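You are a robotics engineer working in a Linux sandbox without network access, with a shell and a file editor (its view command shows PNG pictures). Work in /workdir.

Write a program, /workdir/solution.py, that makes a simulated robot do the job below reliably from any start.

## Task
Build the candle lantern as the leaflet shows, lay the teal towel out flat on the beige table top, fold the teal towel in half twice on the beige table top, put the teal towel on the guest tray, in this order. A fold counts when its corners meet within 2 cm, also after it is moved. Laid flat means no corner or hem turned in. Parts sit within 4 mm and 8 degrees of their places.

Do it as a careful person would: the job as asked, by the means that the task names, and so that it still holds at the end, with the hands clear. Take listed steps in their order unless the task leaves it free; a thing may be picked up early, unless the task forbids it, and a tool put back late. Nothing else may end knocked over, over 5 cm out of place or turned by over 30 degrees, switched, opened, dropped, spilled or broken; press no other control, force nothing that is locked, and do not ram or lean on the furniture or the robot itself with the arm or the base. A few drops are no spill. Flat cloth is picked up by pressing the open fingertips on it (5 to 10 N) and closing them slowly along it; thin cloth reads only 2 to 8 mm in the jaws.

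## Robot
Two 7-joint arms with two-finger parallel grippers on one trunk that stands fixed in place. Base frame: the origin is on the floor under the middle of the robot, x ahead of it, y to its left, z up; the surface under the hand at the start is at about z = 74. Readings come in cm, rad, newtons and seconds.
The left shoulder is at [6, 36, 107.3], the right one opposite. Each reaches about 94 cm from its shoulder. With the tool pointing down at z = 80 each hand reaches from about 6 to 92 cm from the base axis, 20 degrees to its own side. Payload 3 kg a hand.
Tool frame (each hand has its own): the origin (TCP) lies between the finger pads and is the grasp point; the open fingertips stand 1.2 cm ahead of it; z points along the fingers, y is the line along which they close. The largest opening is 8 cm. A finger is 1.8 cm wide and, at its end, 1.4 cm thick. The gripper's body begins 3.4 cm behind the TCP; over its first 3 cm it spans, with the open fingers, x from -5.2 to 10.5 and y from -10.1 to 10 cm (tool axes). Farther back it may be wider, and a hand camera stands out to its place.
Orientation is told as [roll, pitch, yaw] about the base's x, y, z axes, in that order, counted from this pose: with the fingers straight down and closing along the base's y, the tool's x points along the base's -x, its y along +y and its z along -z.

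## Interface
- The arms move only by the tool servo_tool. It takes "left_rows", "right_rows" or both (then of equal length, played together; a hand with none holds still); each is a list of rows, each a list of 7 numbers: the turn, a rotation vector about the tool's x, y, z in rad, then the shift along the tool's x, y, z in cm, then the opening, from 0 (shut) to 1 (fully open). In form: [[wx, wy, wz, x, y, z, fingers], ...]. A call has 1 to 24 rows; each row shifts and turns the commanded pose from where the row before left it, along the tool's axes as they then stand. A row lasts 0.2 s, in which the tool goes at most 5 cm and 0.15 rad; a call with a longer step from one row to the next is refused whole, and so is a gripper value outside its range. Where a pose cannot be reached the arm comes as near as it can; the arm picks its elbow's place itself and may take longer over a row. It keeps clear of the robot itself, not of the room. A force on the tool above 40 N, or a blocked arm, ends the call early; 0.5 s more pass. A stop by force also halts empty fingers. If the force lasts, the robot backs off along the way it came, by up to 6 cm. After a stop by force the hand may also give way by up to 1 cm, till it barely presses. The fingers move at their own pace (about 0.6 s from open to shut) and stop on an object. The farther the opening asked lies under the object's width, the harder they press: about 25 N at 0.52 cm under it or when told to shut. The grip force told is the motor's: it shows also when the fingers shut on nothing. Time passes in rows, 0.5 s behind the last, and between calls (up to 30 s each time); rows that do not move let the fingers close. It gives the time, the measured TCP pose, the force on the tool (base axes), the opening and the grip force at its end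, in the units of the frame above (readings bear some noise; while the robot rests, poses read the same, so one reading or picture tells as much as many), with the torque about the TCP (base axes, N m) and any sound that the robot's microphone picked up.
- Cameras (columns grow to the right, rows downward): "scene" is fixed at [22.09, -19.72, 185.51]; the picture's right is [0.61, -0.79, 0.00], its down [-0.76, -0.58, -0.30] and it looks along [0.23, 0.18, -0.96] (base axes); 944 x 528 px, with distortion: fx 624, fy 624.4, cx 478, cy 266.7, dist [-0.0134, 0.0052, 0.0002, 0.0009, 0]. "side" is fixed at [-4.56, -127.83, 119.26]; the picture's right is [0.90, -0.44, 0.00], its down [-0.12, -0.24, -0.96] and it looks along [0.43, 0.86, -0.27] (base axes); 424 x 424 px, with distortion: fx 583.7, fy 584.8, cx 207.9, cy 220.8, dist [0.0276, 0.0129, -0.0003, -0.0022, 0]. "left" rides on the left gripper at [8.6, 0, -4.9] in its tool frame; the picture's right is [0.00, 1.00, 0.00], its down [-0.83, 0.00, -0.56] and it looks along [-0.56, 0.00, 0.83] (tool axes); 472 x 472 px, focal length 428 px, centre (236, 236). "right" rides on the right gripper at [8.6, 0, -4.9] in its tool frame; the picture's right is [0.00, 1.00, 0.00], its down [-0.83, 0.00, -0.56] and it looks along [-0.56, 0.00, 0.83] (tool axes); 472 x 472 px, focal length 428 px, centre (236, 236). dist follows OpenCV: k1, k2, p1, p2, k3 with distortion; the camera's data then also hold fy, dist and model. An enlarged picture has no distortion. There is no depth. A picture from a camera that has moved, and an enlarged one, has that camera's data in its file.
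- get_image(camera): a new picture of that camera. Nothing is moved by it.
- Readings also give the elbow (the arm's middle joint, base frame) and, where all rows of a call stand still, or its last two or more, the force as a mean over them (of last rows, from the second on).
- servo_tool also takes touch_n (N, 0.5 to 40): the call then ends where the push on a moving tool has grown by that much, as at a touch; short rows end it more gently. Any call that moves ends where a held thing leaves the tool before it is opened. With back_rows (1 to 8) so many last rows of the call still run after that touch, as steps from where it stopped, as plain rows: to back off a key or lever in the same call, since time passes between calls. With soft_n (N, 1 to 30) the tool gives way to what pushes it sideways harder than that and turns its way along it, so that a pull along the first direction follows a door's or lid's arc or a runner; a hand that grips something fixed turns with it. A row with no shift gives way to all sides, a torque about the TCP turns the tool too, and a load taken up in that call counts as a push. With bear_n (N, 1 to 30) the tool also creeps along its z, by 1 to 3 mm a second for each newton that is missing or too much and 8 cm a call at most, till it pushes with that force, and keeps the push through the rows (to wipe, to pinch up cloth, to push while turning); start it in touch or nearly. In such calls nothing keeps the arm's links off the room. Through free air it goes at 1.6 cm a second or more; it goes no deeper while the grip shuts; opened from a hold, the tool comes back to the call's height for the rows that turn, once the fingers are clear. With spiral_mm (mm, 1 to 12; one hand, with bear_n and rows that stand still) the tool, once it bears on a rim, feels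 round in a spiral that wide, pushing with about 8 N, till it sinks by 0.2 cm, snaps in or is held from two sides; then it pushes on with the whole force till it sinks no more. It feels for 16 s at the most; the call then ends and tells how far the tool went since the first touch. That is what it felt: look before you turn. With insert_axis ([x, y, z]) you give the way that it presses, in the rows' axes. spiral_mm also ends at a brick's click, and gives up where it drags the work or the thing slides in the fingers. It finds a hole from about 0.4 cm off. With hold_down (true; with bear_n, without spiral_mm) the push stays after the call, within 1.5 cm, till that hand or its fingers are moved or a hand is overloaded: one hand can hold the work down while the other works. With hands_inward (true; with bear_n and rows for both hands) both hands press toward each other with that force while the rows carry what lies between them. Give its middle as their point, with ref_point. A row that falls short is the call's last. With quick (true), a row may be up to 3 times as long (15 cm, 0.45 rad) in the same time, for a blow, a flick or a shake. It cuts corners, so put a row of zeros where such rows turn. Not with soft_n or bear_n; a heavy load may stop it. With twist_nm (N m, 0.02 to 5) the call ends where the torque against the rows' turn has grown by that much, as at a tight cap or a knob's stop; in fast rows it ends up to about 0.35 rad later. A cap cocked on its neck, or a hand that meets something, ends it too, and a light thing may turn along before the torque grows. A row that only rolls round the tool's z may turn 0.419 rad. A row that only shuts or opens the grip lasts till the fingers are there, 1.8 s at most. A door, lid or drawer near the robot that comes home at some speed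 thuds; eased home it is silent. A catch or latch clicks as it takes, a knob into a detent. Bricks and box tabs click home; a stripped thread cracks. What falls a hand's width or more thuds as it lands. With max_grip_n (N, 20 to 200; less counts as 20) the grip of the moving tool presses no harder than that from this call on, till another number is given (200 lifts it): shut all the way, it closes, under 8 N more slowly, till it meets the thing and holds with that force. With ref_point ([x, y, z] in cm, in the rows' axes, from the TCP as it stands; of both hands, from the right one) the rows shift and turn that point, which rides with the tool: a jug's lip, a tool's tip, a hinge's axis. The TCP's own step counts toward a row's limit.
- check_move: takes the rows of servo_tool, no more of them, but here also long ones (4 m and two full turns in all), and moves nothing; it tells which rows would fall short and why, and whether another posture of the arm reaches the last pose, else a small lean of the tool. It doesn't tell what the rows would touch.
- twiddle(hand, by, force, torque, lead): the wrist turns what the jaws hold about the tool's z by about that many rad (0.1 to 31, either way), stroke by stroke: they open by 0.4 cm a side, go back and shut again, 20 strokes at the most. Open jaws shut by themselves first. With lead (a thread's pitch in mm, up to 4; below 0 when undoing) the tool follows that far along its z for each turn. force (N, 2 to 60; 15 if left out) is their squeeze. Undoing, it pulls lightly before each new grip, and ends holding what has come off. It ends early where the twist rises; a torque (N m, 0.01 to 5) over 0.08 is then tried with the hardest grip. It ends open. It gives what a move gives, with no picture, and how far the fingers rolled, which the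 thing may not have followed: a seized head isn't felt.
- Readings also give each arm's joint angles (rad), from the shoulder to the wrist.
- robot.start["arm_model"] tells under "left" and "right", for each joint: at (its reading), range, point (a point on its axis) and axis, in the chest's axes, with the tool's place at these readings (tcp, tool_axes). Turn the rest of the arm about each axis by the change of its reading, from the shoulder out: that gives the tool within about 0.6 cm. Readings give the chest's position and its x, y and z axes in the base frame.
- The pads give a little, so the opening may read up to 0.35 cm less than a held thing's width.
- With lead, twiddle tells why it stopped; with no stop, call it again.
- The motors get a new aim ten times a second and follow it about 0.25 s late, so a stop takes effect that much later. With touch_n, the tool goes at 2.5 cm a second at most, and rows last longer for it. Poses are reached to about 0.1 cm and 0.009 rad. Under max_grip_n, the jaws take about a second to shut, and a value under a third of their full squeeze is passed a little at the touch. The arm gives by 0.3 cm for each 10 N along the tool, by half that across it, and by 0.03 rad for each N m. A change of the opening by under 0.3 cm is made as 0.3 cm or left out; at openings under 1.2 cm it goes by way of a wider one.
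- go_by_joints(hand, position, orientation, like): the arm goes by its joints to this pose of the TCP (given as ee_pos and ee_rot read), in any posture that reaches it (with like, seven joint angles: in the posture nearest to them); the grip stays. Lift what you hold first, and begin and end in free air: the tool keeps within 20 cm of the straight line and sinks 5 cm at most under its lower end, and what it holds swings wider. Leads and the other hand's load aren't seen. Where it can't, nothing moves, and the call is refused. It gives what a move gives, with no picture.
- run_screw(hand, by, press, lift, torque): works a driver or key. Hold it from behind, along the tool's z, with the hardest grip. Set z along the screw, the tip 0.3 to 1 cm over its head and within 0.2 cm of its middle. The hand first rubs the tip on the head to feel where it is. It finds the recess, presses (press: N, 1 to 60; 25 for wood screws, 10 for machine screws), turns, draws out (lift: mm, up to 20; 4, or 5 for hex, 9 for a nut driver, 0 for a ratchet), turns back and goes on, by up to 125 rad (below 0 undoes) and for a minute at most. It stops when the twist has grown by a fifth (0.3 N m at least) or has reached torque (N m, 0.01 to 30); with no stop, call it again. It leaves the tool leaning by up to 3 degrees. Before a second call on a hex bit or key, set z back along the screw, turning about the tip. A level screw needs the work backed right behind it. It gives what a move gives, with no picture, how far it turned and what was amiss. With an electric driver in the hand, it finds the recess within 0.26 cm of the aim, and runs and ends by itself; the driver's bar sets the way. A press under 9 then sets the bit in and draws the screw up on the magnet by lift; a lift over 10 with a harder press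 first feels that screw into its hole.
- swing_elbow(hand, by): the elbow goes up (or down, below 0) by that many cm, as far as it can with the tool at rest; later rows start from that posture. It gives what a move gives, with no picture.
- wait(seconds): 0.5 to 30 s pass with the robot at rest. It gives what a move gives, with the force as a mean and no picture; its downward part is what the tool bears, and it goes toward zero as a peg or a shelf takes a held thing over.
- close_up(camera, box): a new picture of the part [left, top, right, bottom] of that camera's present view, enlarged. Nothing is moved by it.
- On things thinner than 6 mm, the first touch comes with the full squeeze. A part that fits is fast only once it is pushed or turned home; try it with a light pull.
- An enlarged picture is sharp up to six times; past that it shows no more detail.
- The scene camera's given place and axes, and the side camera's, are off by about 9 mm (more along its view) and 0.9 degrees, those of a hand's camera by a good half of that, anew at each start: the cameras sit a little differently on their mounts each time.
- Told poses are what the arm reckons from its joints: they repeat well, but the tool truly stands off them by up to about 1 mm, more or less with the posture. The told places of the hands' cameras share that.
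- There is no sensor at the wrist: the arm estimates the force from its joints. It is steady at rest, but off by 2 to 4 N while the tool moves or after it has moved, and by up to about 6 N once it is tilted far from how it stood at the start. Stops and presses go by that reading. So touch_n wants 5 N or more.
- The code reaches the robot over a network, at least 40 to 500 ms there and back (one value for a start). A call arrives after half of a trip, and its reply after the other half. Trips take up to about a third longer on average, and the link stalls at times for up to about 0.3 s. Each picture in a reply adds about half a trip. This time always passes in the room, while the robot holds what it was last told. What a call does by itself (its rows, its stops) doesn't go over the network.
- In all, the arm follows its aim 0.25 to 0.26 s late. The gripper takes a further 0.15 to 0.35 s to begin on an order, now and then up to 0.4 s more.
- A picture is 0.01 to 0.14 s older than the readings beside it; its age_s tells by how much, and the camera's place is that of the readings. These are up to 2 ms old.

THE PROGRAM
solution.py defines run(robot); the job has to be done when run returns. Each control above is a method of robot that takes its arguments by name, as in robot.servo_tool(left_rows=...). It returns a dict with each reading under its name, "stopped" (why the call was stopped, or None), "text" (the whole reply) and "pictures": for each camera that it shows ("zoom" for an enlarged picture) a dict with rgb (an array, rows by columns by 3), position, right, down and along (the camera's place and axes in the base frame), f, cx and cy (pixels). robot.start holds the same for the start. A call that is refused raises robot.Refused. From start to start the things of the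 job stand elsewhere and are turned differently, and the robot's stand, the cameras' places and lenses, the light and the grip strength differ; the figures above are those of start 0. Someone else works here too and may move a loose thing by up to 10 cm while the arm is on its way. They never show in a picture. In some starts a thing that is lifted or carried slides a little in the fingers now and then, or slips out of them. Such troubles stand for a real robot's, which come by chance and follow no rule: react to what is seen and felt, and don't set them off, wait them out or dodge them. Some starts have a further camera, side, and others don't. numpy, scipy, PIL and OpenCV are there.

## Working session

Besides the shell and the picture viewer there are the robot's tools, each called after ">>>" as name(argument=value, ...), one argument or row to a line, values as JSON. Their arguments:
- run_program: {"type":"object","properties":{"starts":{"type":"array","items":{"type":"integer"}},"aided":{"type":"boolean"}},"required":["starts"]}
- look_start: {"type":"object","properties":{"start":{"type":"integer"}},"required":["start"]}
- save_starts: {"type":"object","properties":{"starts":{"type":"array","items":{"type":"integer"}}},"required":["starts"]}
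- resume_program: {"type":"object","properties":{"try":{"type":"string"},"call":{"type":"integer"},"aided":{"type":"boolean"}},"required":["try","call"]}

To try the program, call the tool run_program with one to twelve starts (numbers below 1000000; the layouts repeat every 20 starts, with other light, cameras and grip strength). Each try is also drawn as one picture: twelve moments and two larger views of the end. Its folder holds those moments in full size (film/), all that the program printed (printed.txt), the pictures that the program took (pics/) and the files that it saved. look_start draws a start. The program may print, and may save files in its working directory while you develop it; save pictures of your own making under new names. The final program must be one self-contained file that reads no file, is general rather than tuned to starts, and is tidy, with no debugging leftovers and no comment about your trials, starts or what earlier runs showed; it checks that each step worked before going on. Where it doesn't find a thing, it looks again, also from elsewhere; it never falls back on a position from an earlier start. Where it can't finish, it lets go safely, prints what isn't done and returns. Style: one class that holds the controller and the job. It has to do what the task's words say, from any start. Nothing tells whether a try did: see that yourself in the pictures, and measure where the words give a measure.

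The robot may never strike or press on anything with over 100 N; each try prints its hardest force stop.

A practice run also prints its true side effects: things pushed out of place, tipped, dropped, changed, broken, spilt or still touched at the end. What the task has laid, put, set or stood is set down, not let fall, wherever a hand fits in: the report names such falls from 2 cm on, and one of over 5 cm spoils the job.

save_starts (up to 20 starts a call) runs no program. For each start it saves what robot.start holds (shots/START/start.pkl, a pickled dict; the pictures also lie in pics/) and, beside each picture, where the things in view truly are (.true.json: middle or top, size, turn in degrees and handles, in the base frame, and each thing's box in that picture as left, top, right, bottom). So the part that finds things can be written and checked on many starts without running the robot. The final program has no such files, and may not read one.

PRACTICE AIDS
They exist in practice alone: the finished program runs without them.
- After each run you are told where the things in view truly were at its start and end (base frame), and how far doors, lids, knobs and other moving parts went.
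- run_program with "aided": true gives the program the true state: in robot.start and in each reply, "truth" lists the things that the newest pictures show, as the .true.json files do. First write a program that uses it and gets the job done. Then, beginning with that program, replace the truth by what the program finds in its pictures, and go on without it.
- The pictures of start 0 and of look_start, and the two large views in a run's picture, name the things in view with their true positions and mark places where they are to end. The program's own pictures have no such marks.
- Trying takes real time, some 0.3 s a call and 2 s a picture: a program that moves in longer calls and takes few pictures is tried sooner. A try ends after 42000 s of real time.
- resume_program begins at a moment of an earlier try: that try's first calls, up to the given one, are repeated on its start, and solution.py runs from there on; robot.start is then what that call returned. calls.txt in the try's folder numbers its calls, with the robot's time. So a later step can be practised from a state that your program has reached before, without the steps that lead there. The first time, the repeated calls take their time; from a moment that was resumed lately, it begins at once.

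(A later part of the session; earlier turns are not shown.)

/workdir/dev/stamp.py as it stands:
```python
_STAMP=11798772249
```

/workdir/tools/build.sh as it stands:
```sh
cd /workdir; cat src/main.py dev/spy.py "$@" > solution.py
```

```bash
cd /workdir && ls && wc -l src/main.py dev/*.py && cat tools/go.sh && cat dev/b4.py
```

```text
__pycache__
dev
lab
off
pics
runs
shots
solution.py
src
start0
tools
v
  1353 src/main.py
    27 dev/b1.py
    72 dev/b2.py
    67 dev/b3.py
    58 dev/b4.py
    66 dev/base.py
   199 dev/cloth.py
    15 dev/e1.py
    65 dev/e10.py
    65 dev/e11.py
    68 dev/e12.py
    17 dev/e2.py
    33 dev/e3.py
    19 dev/e4.py
    33 dev/e5.py
    16 dev/e6.py
    58 dev/e7.py
    63 dev/e8.py
    53 dev/e9.py
     8 dev/fk.py
   103 dev/lant.py
     6 dev/runner.py
    90 dev/spy.py
     1 dev/stamp.py
     2 dev/x1.py
    29 dev/x10.py
    24 dev/x11.py
    55 dev/x12.py
    29 dev/x13.py
    45 dev/x14.py
    48 dev/x15.py
    27 dev/x16.py
    22 dev/x17.py
    11 dev/x2.py
    44 dev/x3.py
    21 dev/x4.py
    31 dev/x5.py
    63 dev/x6.py
    20 dev/x7.py
    24 dev/x8.py
    38 dev/x9.py
  3088 total
# go.sh "layout stage" files... : mock, then build with a fresh stamp
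cd /workdir; M=$1; shift
echo "_STAMP=$(date +%s)" > dev/stamp.py; sh tools/build.sh dev/stamp.py "$@" && python3 tools/mock.py $M; grep -A12 Traceback /tmp/mock/log.txt; tail -2 /tmp/mock/log.txt | cut -c1-160
echo "_STAMP=1$(date +%s)" > dev/stamp.py; sh tools/build.sh dev/stamp.py "$@"
import os, random, json
_CAP=1500; _REAL=5700; _T0=_time.time()
_R=random.Random(os.urandom(8))
_O=[0,1,2,3]
_pl=Job.play
def _play(j,*a,**k):
    if _time.time()-_T0>_REAL: raise TimeoutError('real cap')
    return _pl(j,*a,**k)
Job.play=_play
def _K(j): return np.array(j.robot.truth.get('teal towel',{}).get('own_corners',np.zeros((4,3))))-[0,0,74]
def _L(j): return _K(j)[_O]
def _rec(j,tag,**k): print('DATA',json.dumps(dict(tag=tag,t=j.state['t'],v=j.robot.n,K=_K(j).round(2).tolist(),O=[int(o) for o in _O],top=round(j.robot.truth.get('teal towel',{}).get('top_z',74)-74,2),**k)),flush=True)
for _n in('square_up','fallen_spots'): _wrap(_n)
_wrap('fit_fallen',lambda j,s,v,n,*a:_tp(s,n)); _wrap('stand_up',lambda j,s,n,*a:_tp(s,n),True); _wrap('grasp',lambda j,s,h,n,*a:_tp(s,n)+str(j.state[h+'_ee_rot'])+str(j.state[h+'_joint angles']),True)
def _after(name,fn):
    old=getattr(Job,name)
    def w(j,*a,**k): return fn(j,old,*a,**k)
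    setattr(Job,name,w)
def _ff(j,old,towel):
    R=_R; TUNE.__dict__.update(psi=R.uniform(-.15,-.11),near=R.uniform(.54,.64),far=R.uniform(-.14,-.04),end=R.uniform(4.7,5.2),extra=R.uniform(.3,.7),roll=-.12 if j.near<26 else R.choice([0,-.12]))
    K=_K(j); o=np.argsort(K[:,1]); b=sorted(o[:2],key=lambda i:K[i,0]); t=sorted(o[2:],key=lambda i:K[i,0]); _O[:]=[b[0],t[0],t[1],b[1]]
    _rec(j,'flat',**{k:round(v,2) for k,v in vars(TUNE).items()})
    try: return old(j,towel)
    finally: _rec(j,'half')
_after('first_fold',_ff)
def _ch(j,old,hands,*a):
    if j.robot.stack[-1:]==['first_fold']: _rec(j,'hang')
    return old(j,hands,*a)
_after('check_hold',_ch)
_B=[0]
def _pi(j,old,*a,**k):
    r=old(j,*a,**k); _B[0]=_L(j); return r
_after('pinch',_pi)
def _tg(j,old,c,ways,floor,skim):
    skim=_R.uniform(1.65,2.35); TUNE.slant=_R.choice([0,.08]); A=_L(j); g=old(j,c,ways,floor,skim)
    _rec(j,'tug',skim=round(skim,2),slant=TUNE.slant,g=g,floor=floor,u=ways[0].round(3).tolist(),lag=c.lag.round(2).tolist(),A=A.round(2).tolist(),B=_B[0].round(2).tolist()); return g
_after('tug',_tg)
def _lc(j,old,tip,ways,floor):
    c=old(j,tip,ways,floor); _rec(j,'meas',floor=floor,u=ways[0].round(3).tolist(),tip=tip.round(2).tolist(),outer=c.outer.round(2).tolist(),top4=c.top.round(2).tolist(),spread=round(c.spread,2)); return c
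_after('look_at_corners',_lc)
def _sq(j,old,spot,way,floor,aim):
    _rec(j,'tray' if floor else 'packet')
    return old(j,spot,way,floor,.3 if floor or _R.random()<.4 else aim)
_after('square_up',_sq)
def _sv(j,old):
    old(j); name=_R.choice(['candle','chimney'])
    try:
        j.heap=j.look_at_towel().points[::20]; j.park('right'); j.pick('left',name); foot=j.free_spot(['left'])+(0,_R.choice([0,6]),0)
        g=foot+(0,0,PARTS[name].grip); p0=math.asin(j.pose['left'][1][2,0])
        ax=j.stance('left',g,{y:_R.random() for y in np.arange(-2.4,1.3,.3)},(max(p0+.72,.8),)).axes
        j.travel({'left':(g+(0,0,6),ax)}); j.move({'left':[(above(foot,2),)]},.4,touch_n=5); j.fingers(['left'],[OPEN]); j.held['left']=None; j.rise(['left'],12); j.last_seen[name]=foot
        j.note(j.robot.wait(seconds=1)); print('TOPPLED',name,_tp(j.robot,name))
    except (RuntimeError,KeyError) as e: print('TOPPLE FAILED',e); j.let_go()
_after('survey',_sv)
def _job(j):
    try: j.build_lantern()
    except RuntimeError as e: print('LANTERN FAILED',e); j.let_go()
    j.serve_towel(); _rec(j,'done')
```

```bash
cd /workdir && sed -n 1,480p src/main.py
```

```text
"""Builds the candle lantern, lays the teal towel flat, folds it twice and puts it on the guest tray.

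Lengths are in cm and angles in rad, in the robot's base frame. Things are found with the two hand
cameras. A step that goes wrong raises RuntimeError; the job then looks again and repeats the step.
"""
import itertools
import math
from types import SimpleNamespace as Record

import cv2
import numpy as np
from scipy import ndimage
from scipy.optimize import least_squares
from scipy.spatial.transform import Rotation

HANDS = ("left", "right")
SIDE = {"left": 1, "right": -1}
OTHER = {"left": "right", "right": "left"}
OPEN = 8.0
TABLE = 74.0
CELL = 0.2                                      # grid of the maps of the table
GRID_X, GRID_Y = np.arange(14, 104, CELL), np.arange(-76, 76, CELL)

# In the leaflet's order. Heights count from the part's foot, but seat and lip (the highest thing
# that the foot must pass on its way in) count from the table. clarity is the least score of its rim;
# hue is how much bluer than the wood a part looks that may fall over.
PARTS = {
    "cup": Record(radii=(2.9, 2.65), height=2.2, grip=2.3, seat=0.6, lip=1.6, clarity=0.5, hue=None),
    "candle": Record(radii=(1.85,), height=5.2, grip=4.2, seat=1.0, lip=2.8, clarity=0.52, hue=0.25),
    "chimney": Record(radii=(2.6, 2.37), height=8.4, grip=6.6, seat=0.95, lip=6.5, clarity=0.45, hue=-0.45),
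}
POCKET = Record(radii=(2.975,), height=1.55)
TRAY = Record(length=35.0, width=22.0, height=2.2, floor=0.6, pocket=13.5, bay=-3.5, bay_size=(26.5, 20.6))
LEAFLET = Record(width=42.0, height=26.5, depth=19.3, lean=0.49)
TOWEL = Record(length=44.6, width=29.5, thick=0.55)
TUNE = Record(psi=-0.13, near=0.6, far=-0.1, margin=4.6, end=5.0, apex=10.4, gape=3.2, extra=0.5, ease=0.9, roll=0.0, slant=0.05, skim=1.9, lift=3.0, pull=1.5, twist=0.15)


def vec(*values):
    return np.array(values, float)


def unit(v):
    return v / (np.linalg.norm(v) + 1e-9)


def across(v):
    return vec(-v[1], v[0])


def heading(v):
    return math.atan2(v[1], v[0])


def wrap(angle):
    return (angle + math.pi) % (2 * math.pi) - math.pi


def above(xy, height):
    return vec(xy[0], xy[1], TABLE + height)


def attitude(yaw=0.0, pitch=0.0, roll=0.0):
    """The tool's axes, as columns, for an orientation as the robot tells it."""
    return Rotation.from_euler("xyz", [roll, pitch, yaw]).as_matrix() @ np.diag([-1.0, 1.0, -1.0])


def tilted(axes, way, angle):
    """The axes turned so that the wrist leans by that angle toward a level direction."""
    return Rotation.from_rotvec(angle * vec(*across(way), 0)).as_matrix() @ axes


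def on_tips(point, axes, opening=None):
    """The pose that has the middle of the fingertips at a point."""
    return point - 1.2 * axes[:, 2], axes, opening


def yaw_of(axes):
    return wrap(heading(axes[:, 1]) - math.pi / 2)


def lattice(*ranges):
    return np.stack(np.meshgrid(*ranges, indexing="ij"), -1).reshape(-1, len(ranges))


def largest(mask):
    labels, count = ndimage.label(mask)
    return labels == 1 + np.argmax(np.bincount(labels.ravel())[1:]) if count else mask


def cells(mask):
    return np.argwhere(mask) * CELL + (GRID_X[0], GRID_Y[0])


def is_teal(red, blue):
    return (red + blue / 2 < -0.15) & (red < -0.2)


def rectangle(points):
    """The smallest rectangle round the points: its middle, length, width and long axis."""
    middle, (length, width), angle = cv2.minAreaRect(points.astype(np.float32))
    axis = vec(math.cos(math.radians(angle)), math.sin(math.radians(angle)))
    if length < width:
        length, width, axis = width, length, across(axis)
    return Record(middle=vec(*middle), length=length + CELL, width=width + CELL, axis=axis)


# Points on the open fingers, and on the gripper's body, camera and wrist, in tool axes.
FINGERS = lattice([-0.9, 0.9], [-5.4, 5.4], [1.2, -1])
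HULL = np.vstack([
    lattice(np.linspace(-5.2, 4, 5), np.linspace(-10.2, 10.2, 9), [-3.4, -7, -11]),
    lattice(np.linspace(6, 11, 3), [-3.5, 0, 3.5], [-3.4, -7, -11]),
    lattice([-7, 0, 7], [-7, 0, 7], [-16, -22, -28]),
])


class Job:
    def __init__(self, robot):
        self.robot = robot
        self.state = {}
        self.pose = {}
        self.opening = dict.fromkeys(HANDS, OPEN)
        self.mount = {hand: np.zeros(6) for hand in HANDS}    # how far each camera sits off its told place
        self.wood = {}                                        # the table's colour in each camera
        self.places = {}                                      # where the foot of each lantern part is
        self.last_seen = {}
        self.mirages = []                                     # places where a part seemed to be but was not
        self.held = dict.fromkeys(HANDS)
        self.tray = self.pocket = self.leaflet = self.heap = None
        self.near = self.wall = None                          # the table's near and left edges
        self.note(robot.start)

    # ------------------------------------------------------------------ moving

    def note(self, reply):
        self.state.update(reply)
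        for hand in HANDS:
            roll, pitch, yaw = self.state[hand + "_ee_rot"]
            self.pose[hand] = (vec(*self.state[hand + "_ee_pos"]), attitude(yaw, pitch, roll))

    def at(self, hand):
        return self.pose[hand][0]

    def gap(self, hand):
        return self.state[hand + "_finger_gap"]

    def play(self, steps, **options):
        """Plays each hand's list of (position, axes, opening), a row each; returns why it stopped."""
        count = len(next(iter(steps.values())))
        before = dict(self.pose)
        for first in range(0, count, 24):
            rows = {}
            for hand, poses in steps.items():
                rows[hand + "_rows"] = []
                for position, axes, opening in poses[first:first + 24]:
                    old_position, old_axes = before[hand]
                    turn = Rotation.from_matrix(old_axes.T @ axes).as_rotvec()
                    shift = old_axes.T @ (position - old_position)
                    rows[hand + "_rows"].append([*turn.tolist(), *shift.tolist(), float(opening / OPEN)])
                    before[hand], self.opening[hand] = (position, axes), opening
            reply = self.robot.servo_tool(**rows, **options)
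            self.note(reply)
            if reply["stopped"]:
                return reply["stopped"]
        return None

    def move(self, paths, speed=4.6, **options):
        """Takes each hand through its waypoints (position, axes, opening); what is left out stays.

        speed is in cm a row. With touch_n it returns whether the hand touched something.
        """
        if "left" in paths and self.wall and self.state["left_elbow"][1] > max(39, self.wall - 15):
            self.raise_elbow()
        keys = [{hand: (*self.pose[hand], self.opening[hand]) for hand in paths}]
        for index in range(max(map(len, paths.values()))):
            key = {}
            for hand, path in paths.items():
                given = path[index] if index < len(path) else ()
                key[hand] = tuple(old if new is None else new
                                  for old, new in itertools.zip_longest(keys[-1][hand], given))
            keys.append(key)
        spans = [max(max(np.linalg.norm(b[hand][0] - a[hand][0]) / speed,
                         Rotation.from_matrix(a[hand][1].T @ b[hand][1]).magnitude() / 0.14, 1e-3)
                     for hand in paths) for a, b in zip(keys, keys[1:])]
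        marks = np.r_[0, np.cumsum(spans)]
        weights = np.ones(math.ceil(marks[-1] + 1))
        weights[[0, -1]] = 0.5
        steps = {hand: [] for hand in paths}
        for mark in np.cumsum(weights) / weights.sum() * marks[-1]:
            index = int(np.clip(np.searchsorted(marks, mark) - 1, 0, len(spans) - 1))
            share = (mark - marks[index]) / spans[index]
            for hand in paths:
                (start, axes, _), (end, end_axes, opening) = keys[index][hand], keys[index + 1][hand]
                turn = Rotation.from_rotvec(Rotation.from_matrix(axes.T @ end_axes).as_rotvec() * share)
                steps[hand].append((start + (end - start) * share, axes @ turn.as_matrix(), opening))
        stopped = self.play(steps, **options)
        if stopped and "as was asked" not in stopped:
            raise RuntimeError(stopped)
        return bool(stopped)

    def raise_elbow(self):
        """Brings the left elbow back over its shoulder, away from the wall."""
        try:
            self.note(self.robot.swing_elbow(hand="left", by=15))
        except self.robot.Refused:
            pass

    def rise(self, hands, by, speed=3.0):
        self.move({hand: [(self.at(hand) + (0, 0, by),)] for hand in hands}, speed)

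    def travel(self, goals, height=20.0):
        """Takes each hand to its (position, axes, opening), going up before it goes across."""
        self.move({hand: [(above(self.at(hand), max(self.at(hand)[2] - TABLE, min(height, goal[0][2] - TABLE))),), goal]
                   for hand, goal in goals.items()})

    def fingers(self, hands, openings, **options):
        return self.play({hand: [(*self.pose[hand], opening) for opening in openings] for hand in hands}, **options)

    def park(self, hand):
        """Lifts a hand out of the way and gives its arm a plain posture, the elbow over the shoulder."""
        home = vec(58, min(self.wall - 15, 42) if hand == "left" else -38, TABLE + 44)
        if hand == "left" and self.at(hand)[0] < 46:
            self.travel({hand: (vec(54, self.at(hand)[1] + 4, max(self.at(hand)[2], TABLE + 18)),)}, 13)
        if np.linalg.norm(self.at(hand) - home) > 2:
            self.travel({hand: (home, attitude(), OPEN)})
        if abs(self.state[hand + "_joint angles"][2]) > 0.3:
            swing = -SIDE[hand] * heading(home[:2] - (6, 36 * SIDE[hand]))
            try:
                self.note(self.robot.go_by_joints(hand=hand, position=home.tolist(), orientation=[0, 0, 0],
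                                                  like=[swing, -0.1, 0, 2.1, 0, 1.1, swing]))
            except self.robot.Refused:
                pass

    @staticmethod
    def strain(hand, position, axes):
        """How far a pose lies outside what the arm reaches with ease; 0 inside."""
        shoulder, forward = vec(6, 36 * SIDE[hand], 107.3), axes[:, 2]
        arm = position - 20.7 * forward - shoulder
        reach = np.linalg.norm(arm - 8.8 * unit(arm - (arm @ forward) * forward))
        roll = wrap(SIDE[hand] * (yaw_of(axes) - heading(arm)) + 0.8)
        return max(0, 23 - reach, reach - 70.5, -SIDE[hand] * position[1] - 23) + 10 * max(0, abs(roll) - 2.6)

    def room(self, position, axes, ignore=None):
        """The least distance between the open gripper at a pose and the things round it."""
        points = position + np.vstack([FINGERS, HULL]) @ axes.T
        xy, height = points[:, :2], points[:, 2] - TABLE
        gaps = [height[len(FINGERS):] + 0.5, self.wall - points[:, 1],
                np.maximum(np.linalg.norm(xy - self.pocket[:2], axis=1) - 4, height - 10)]
        for name, foot in self.places.items():
            if name != ignore:
                gaps.append(np.maximum(np.linalg.norm(xy - foot[:2], axis=1) - PARTS[name].radii[0] - 0.7,
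                                       points[:, 2] - foot[2] - PARTS[name].height + 0.7))
        along, side = np.abs((xy - self.tray.middle) @ np.c_[self.tray.axis, across(self.tray.axis)]).T
        gaps.append(np.max([along - TRAY.length / 2, side - TRAY.width / 2, height - TRAY.height + 0.7], 0))
        depth, side = ((xy - self.leaflet.foot) @ np.c_[self.leaflet.back, across(self.leaflet.back)]).T
        gaps.append(np.max([np.abs(side) - LEAFLET.width / 2, depth - LEAFLET.depth, height - LEAFLET.height,
                            height * math.sin(LEAFLET.lean) - depth * math.cos(LEAFLET.lean)], 0))
        return min(map(np.min, gaps))

    def stance(self, hand, position, yaws, pitches=(0, 0.15, -0.15, 0.3, 0.45), ignore=None):
        """The best axes for working at a position; yaws maps each allowed yaw to what it costs."""
        choices = []
        for (yaw, cost), pitch in itertools.product(yaws.items(), pitches):
            axes = attitude(yaw, pitch)
            room = self.room(position, axes, ignore)
            fault = self.strain(hand, position, axes) + 10 * max(0, 0.8 - room)
            cost += 2 * (abs(pitch) + fault + max(0, 2 - room))
            choices.append(Record(cost=cost, fault=fault, axes=axes, yaw=yaw, pitch=pitch))
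        return min(choices, key=lambda choice: choice.cost)

    @staticmethod
    def viewpoint(target, height, pitch, yaw=0.0):
        """The open hand's pose from which its camera, so high over a point, has that point in the middle."""
        axes = attitude(yaw, pitch)
        sight = axes @ (-0.561, 0, 0.828)
        return target + sight * height / sight[2] - axes @ (8.6, 0, -4.9), axes, OPEN

    def overlook(self, hand, spot, height, pitch):
        """A viewpoint over a spot on the table; a lower and more slanting one where the arm needs it."""
        poses = [self.viewpoint(above(spot, 0), height - 20 * less, pitch - less) for less in np.arange(0, 0.55, 0.1)]
        for position, _, _ in poses:
            position[1] = SIDE[hand] * max(SIDE[hand] * position[1], -14)
        return min(poses, key=lambda pose: self.strain(hand, pose[0] + (2, 0, 1), pose[1]))

    # ------------------------------------------------------------------ seeing

    def look(self, hand):
        """A picture with its colour gradients, its colours relative to the wood, and where no finger is."""
        picture = self.robot.get_image(camera=hand)["pictures"][hand]
        rgb = picture["rgb"].astype(np.float32)
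        red, green, blue = cv2.split(np.log(cv2.GaussianBlur(rgb, (0, 0), 0.9) + 8))
        tint = np.dstack([red - green, blue - green, green])
        if hand not in self.wood:
            self.wood[hand] = np.median(tint[(tint[..., 0] > 0.05) & (tint[..., 1] < -0.2)
                                             & (green >= np.median(green))], 0)
        smooth = np.log(cv2.GaussianBlur(rgb, (0, 0), 1.2) + 20)
        free = np.ones(green.shape, np.float32)
        slot = int(max(0, 18 * self.gap(hand) - 25))
        free[355:, :236 - slot] = free[355:, 236 + slot:] = 0
        return Record(hand=hand, picture=picture, tint=tint - self.wood[hand], free=free,
                      slopes=[cv2.Sobel(smooth, -1, dx, 1 - dx, scale=0.125) for dx in (1, 0)])

    def in_camera(self, view, points, mount=None):
        """Points of the base frame in the camera's own axes."""
        mount = self.mount[view.hand] if mount is None else mount
        axes = np.array([view.picture[name] for name in ("right", "down", "along")], float)
        origin = view.picture["position"] + mount[:3] @ axes
        return (points - origin) @ (Rotation.from_rotvec(mount[3:]).as_matrix() @ axes).T

    def pixels(self, view, points):
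        local = self.in_camera(view, points)
        centre = view.picture["cx"], view.picture["cy"]
        return (view.picture["f"] * local[..., :2] / np.maximum(local[..., 2:], 1) + centre).astype(np.float32)

    def chart(self, view, height):
        """A view as a map of the level plane at that height: three layers of colour, and where it saw."""
        pixels = self.pixels(view, lattice(GRID_X, GRID_Y, [TABLE + height])).reshape(len(GRID_X), -1, 2)
        seen = cv2.remap(view.free, pixels, None, cv2.INTER_LINEAR) > 0.99
        return *cv2.split(cv2.remap(view.tint, pixels, None, cv2.INTER_LINEAR)), seen

    def edge_scores(self, view, centres, points, tangents):
        """How clearly the view shows an outline, given by points and their tangents, at each centre; 0 to 1."""
        scores = []
        for batch in np.array_split(centres, 1 + len(centres) // 5000):
            pixels = self.pixels(view, batch[:, None] + points)
            way = self.pixels(view, batch[:, None] + points + 0.02 * tangents) - pixels
            way /= np.linalg.norm(way, axis=-1, keepdims=True) + 1e-9
            slope_u, slope_v = (cv2.remap(slope, pixels, None, cv2.INTER_LINEAR) for slope in view.slopes)
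            edge = np.maximum(0, np.linalg.norm(slope_u * way[..., 1:] - slope_v * way[..., :1], axis=-1)
                              - np.linalg.norm(slope_u * way[..., :1] + slope_v * way[..., 1:], axis=-1))
            scores.append((edge / (edge + 0.025)).mean(1))
        return np.concatenate(scores)

    def ring_scores(self, view, radii, centres, angles):
        """The edge scores of level circles of these radii round each centre."""
        ring = np.vstack([radius * np.c_[np.cos(angles), np.sin(angles), 0 * angles] for radius in radii])
        return self.edge_scores(view, centres, ring, np.cross((0, 0, 1), ring))

    def fallen_scores(self, view, part, centres, angle):
        """The edge scores of a part that lies on its side at each centre, its axis at that angle."""
        axis, arc = vec(math.cos(angle), math.sin(angle), 0), np.linspace(0.3, math.pi - 0.3, 10)
        side = part.radii[0] * unit(np.cross(axis, centres.mean(0) - view.picture["position"]))
        rim = np.outer(np.cos(arc), side) + np.outer(np.sin(arc), np.cross(axis, side))
        flank = np.outer(np.linspace(-0.45, 0.45, 10) * part.height, axis)
        points = np.vstack([rim + part.height / 2 * axis, rim - part.height / 2 * axis, flank + side, flank - side])
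        return self.edge_scores(view, centres, points, np.vstack([np.cross(axis, rim)] * 2 + [axis] * 20))

    def fit_ring(self, view, radii, guess, span, depth=0.0, angles=np.linspace(0, 2 * math.pi, 48, endpoint=False)):
        """The centre of the best ring within span of a guess (and depth along the sight), and its score."""
        step = 0.1
        for _ in range(3):
            ways = np.array([(1, 0, 0), (0, 1, 0), 3 * unit(guess - view.picture["position"])])
            counts = [round(size / step) for size in (span, span, depth / 3)]
            centres = guess + step * lattice(*(np.arange(-count, count + 1) for count in counts)) @ ways
            scores = self.ring_scores(view, radii, centres, angles)
            guess, span, depth, step = centres[scores.argmax()], step, min(depth, 3 * step), step / 3
        return guess, scores.max()

    def calibrate(self, hand, radii, centre, views):
        """Finds how the camera sits on its mount from views of one ring at a known height."""
        sightings = []
        for view in views:
            seen, score = self.fit_ring(view, radii, centre, 2.2, 3.0)
            if score > 0.4:
                sightings.append((view, self.in_camera(view, seen)))

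        def misfit(unknowns):
            parts = [unknowns[:3] / (0.4, 0.4, 0.8), unknowns[3:6] / 0.006]
            for view, seen in sightings:
                local = self.in_camera(view, vec(*unknowns[6:], centre[2]), unknowns[:6])
                parts.append((local[:2] - seen[:2] * local[2] / seen[2]) / (0.01 + 0.001 * seen[2]))
                parts.append([(local[2] - seen[2]) / (0.05 + 0.0006 * seen[2] ** 2)])
            return np.concatenate(parts)

        if len(sightings) < 3:
            return False
        fit = least_squares(misfit, np.r_[np.zeros(6), centre[:2]], x_scale=[1, 1, 1, 0.02, 0.02, 0.02, 1, 1])
        if np.abs(fit.fun).max() > 5:
            return False
        self.mount[hand] = fit.x[:6]
        return True

    def views_from(self, hand, poses):
        for pose in poses:
            self.travel({hand: pose})
            yield self.look(hand)

    def look_down(self, hand, target, height):
        """A close view of a point, from straight above if the arm can manage that."""
        poses = [self.viewpoint(target, height, pitch, -SIDE[hand] * yaw) for pitch in (0.58, 0.3) for yaw in (0, 0.8, 1.6)]
        self.travel({hand: min(poses, key=lambda pose: self.strain(hand, *pose[:2]) + max(0, 3 - self.room(*pose[:2])))})
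        return self.look(hand)

    def find_tray(self):
        """Finds the dark tray and the pocket at its far end; returns the view that showed them."""
        spots = [(55, -40), (50, -50), (62, -30), (48, -25), (66, -48)]
        if self.tray:
            spots.insert(0, self.tray.middle)
        for view in self.views_from("right", [self.overlook("right", spot, 55, 0.3) for spot in spots]):
            red, blue, light, seen = self.chart(view, TRAY.height)
            dark = ndimage.binary_closing(seen & (red + blue > 0.13) & (red > 0) & (light < -0.35), iterations=2)
            dark = largest(ndimage.binary_opening(ndimage.binary_fill_holes(dark), iterations=3))
            if not dark.any():
                continue
            tray = rectangle(cells(dark))
            if abs(tray.length - TRAY.length) < 2.5 and abs(tray.width - TRAY.width) < 2.5:
                tray.axis *= np.sign(tray.axis[0])
                self.tray = tray
                self.pocket = above(tray.middle + TRAY.pocket * tray.axis, POCKET.height)
                return view
        raise RuntimeError("the tray was not found")

    def find_edges(self, views):
        """Finds the table's near and left edges, where the wood gives way to grey."""
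        greys = []
        for view in views:
            red, blue, _, seen = self.chart(view, 0)
            greys.append(np.ma.masked_array(blue - red, ~seen))
        grey = np.ma.mean(np.ma.stack(greys), 0)

        def edge(band, axis, places, outward):
            profile = np.where(band.count(axis) > 25, np.ma.median(band, axis).filled(0), np.nan)
            shown = ~np.isnan(profile)
            wood = largest(ndimage.binary_closing(shown & (np.nan_to_num(profile) < 0.09), iterations=3))
            return outward * np.max(outward * places[wood])

        self.near = edge(grey[:, GRID_Y > self.tray.middle[1] + 15], 1, GRID_X, -1)
        self.wall = edge(grey[(GRID_X > self.near + 2) & (GRID_X < self.near + 32)], 0, GRID_Y, 1)

    def find_leaflet(self, views, least):
        """Finds the foot of the standing leaflet: a line with wood before it and paper behind it."""
        votes = 0
        for view in views:
            red, blue, _, seen = self.chart(view, 0)
            paper = (blue - red > 0.3) & (red + blue / 2 > -0.12)
            votes = votes + seen * (1.0 * paper - (np.abs(blue - red) < 0.12))
        votes = np.sign(votes).astype(np.float32)[::2, ::2]
        offsets = lattice(*[np.arange(-65, 66) * 2 * CELL] * 2)
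        best = (0, None, None)
        for angle in np.radians(np.arange(-30, 31, 1.5)):
            back = vec(math.cos(angle), math.sin(angle))
            depth, side = offsets @ back, np.abs(offsets @ across(back)) - LEAFLET.width / 2
            inside = (depth > 0) & (depth < 2) & (side < 0)
            kernel = (2.0 * inside - ((np.abs(depth) < 2) & (side < 3))).reshape(131, 131)
            scores = cv2.filter2D(votes, -1, kernel / np.abs(kernel).sum(), borderType=cv2.BORDER_CONSTANT)
            row, column = np.unravel_index(scores.argmax(), scores.shape)
            if scores.max() > best[0]:
                best = scores.max(), vec(GRID_X[2 * row], GRID_Y[2 * column]), back
        if best[0] > least:
            self.leaflet = Record(foot=best[1], back=best[2])

    def barred(self, ground):
        """Which of these places hold no loose part: those under the leaflet, in the pocket or seen to be empty."""
        depth, side = ((ground - self.leaflet.foot) @ np.c_[self.leaflet.back, across(self.leaflet.back)]).T
        barred = (np.linalg.norm(ground - self.pocket[:2], axis=1) < 5) | ((depth > -2) & (np.abs(side) < LEAFLET.width / 2 + 1))
        for place in self.mirages:
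            barred |= np.linalg.norm(ground - place[:2], axis=1) < 1
        return barred

    def find_parts(self, names, views):
        """Finds standing parts by their rims, which agree between the views only at the right height."""
        ground = lattice(np.arange(self.near + 1, self.near + 58, 0.3), np.arange(-62, self.wall, 0.3))
        shape = (len(np.unique(ground[:, 0])), -1)
        angles = np.linspace(0, 2 * math.pi, 20, endpoint=False)
        found = {}
        for name in names:
            part = PARTS[name]
            centres = np.c_[ground, np.full(len(ground), TABLE + part.height)]
            total, count = np.zeros(len(ground)), np.zeros(len(ground))
            for view in views:
                inner = ndimage.minimum_filter(view.free, 41, mode="constant")
                column, row = np.clip(self.pixels(view, centres), 0, len(inner) - 1).astype(int).T
                seen = inner[row, column] > 0
                if seen.any():
                    scores = np.zeros(len(ground))
                    scores[seen] = self.ring_scores(view, part.radii[:1], centres[seen], angles)
                    scores[cv2.blur(view.tint[..., 0], (15, 15))[row, column] < -0.27] /= 2    # the towel's weave
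                    total += seen * np.log(ndimage.maximum_filter(scores.reshape(shape), 3).ravel() + 0.02)
                    count += seen
            scores = np.exp((total + math.log(0.4)) / (count + 1))
```

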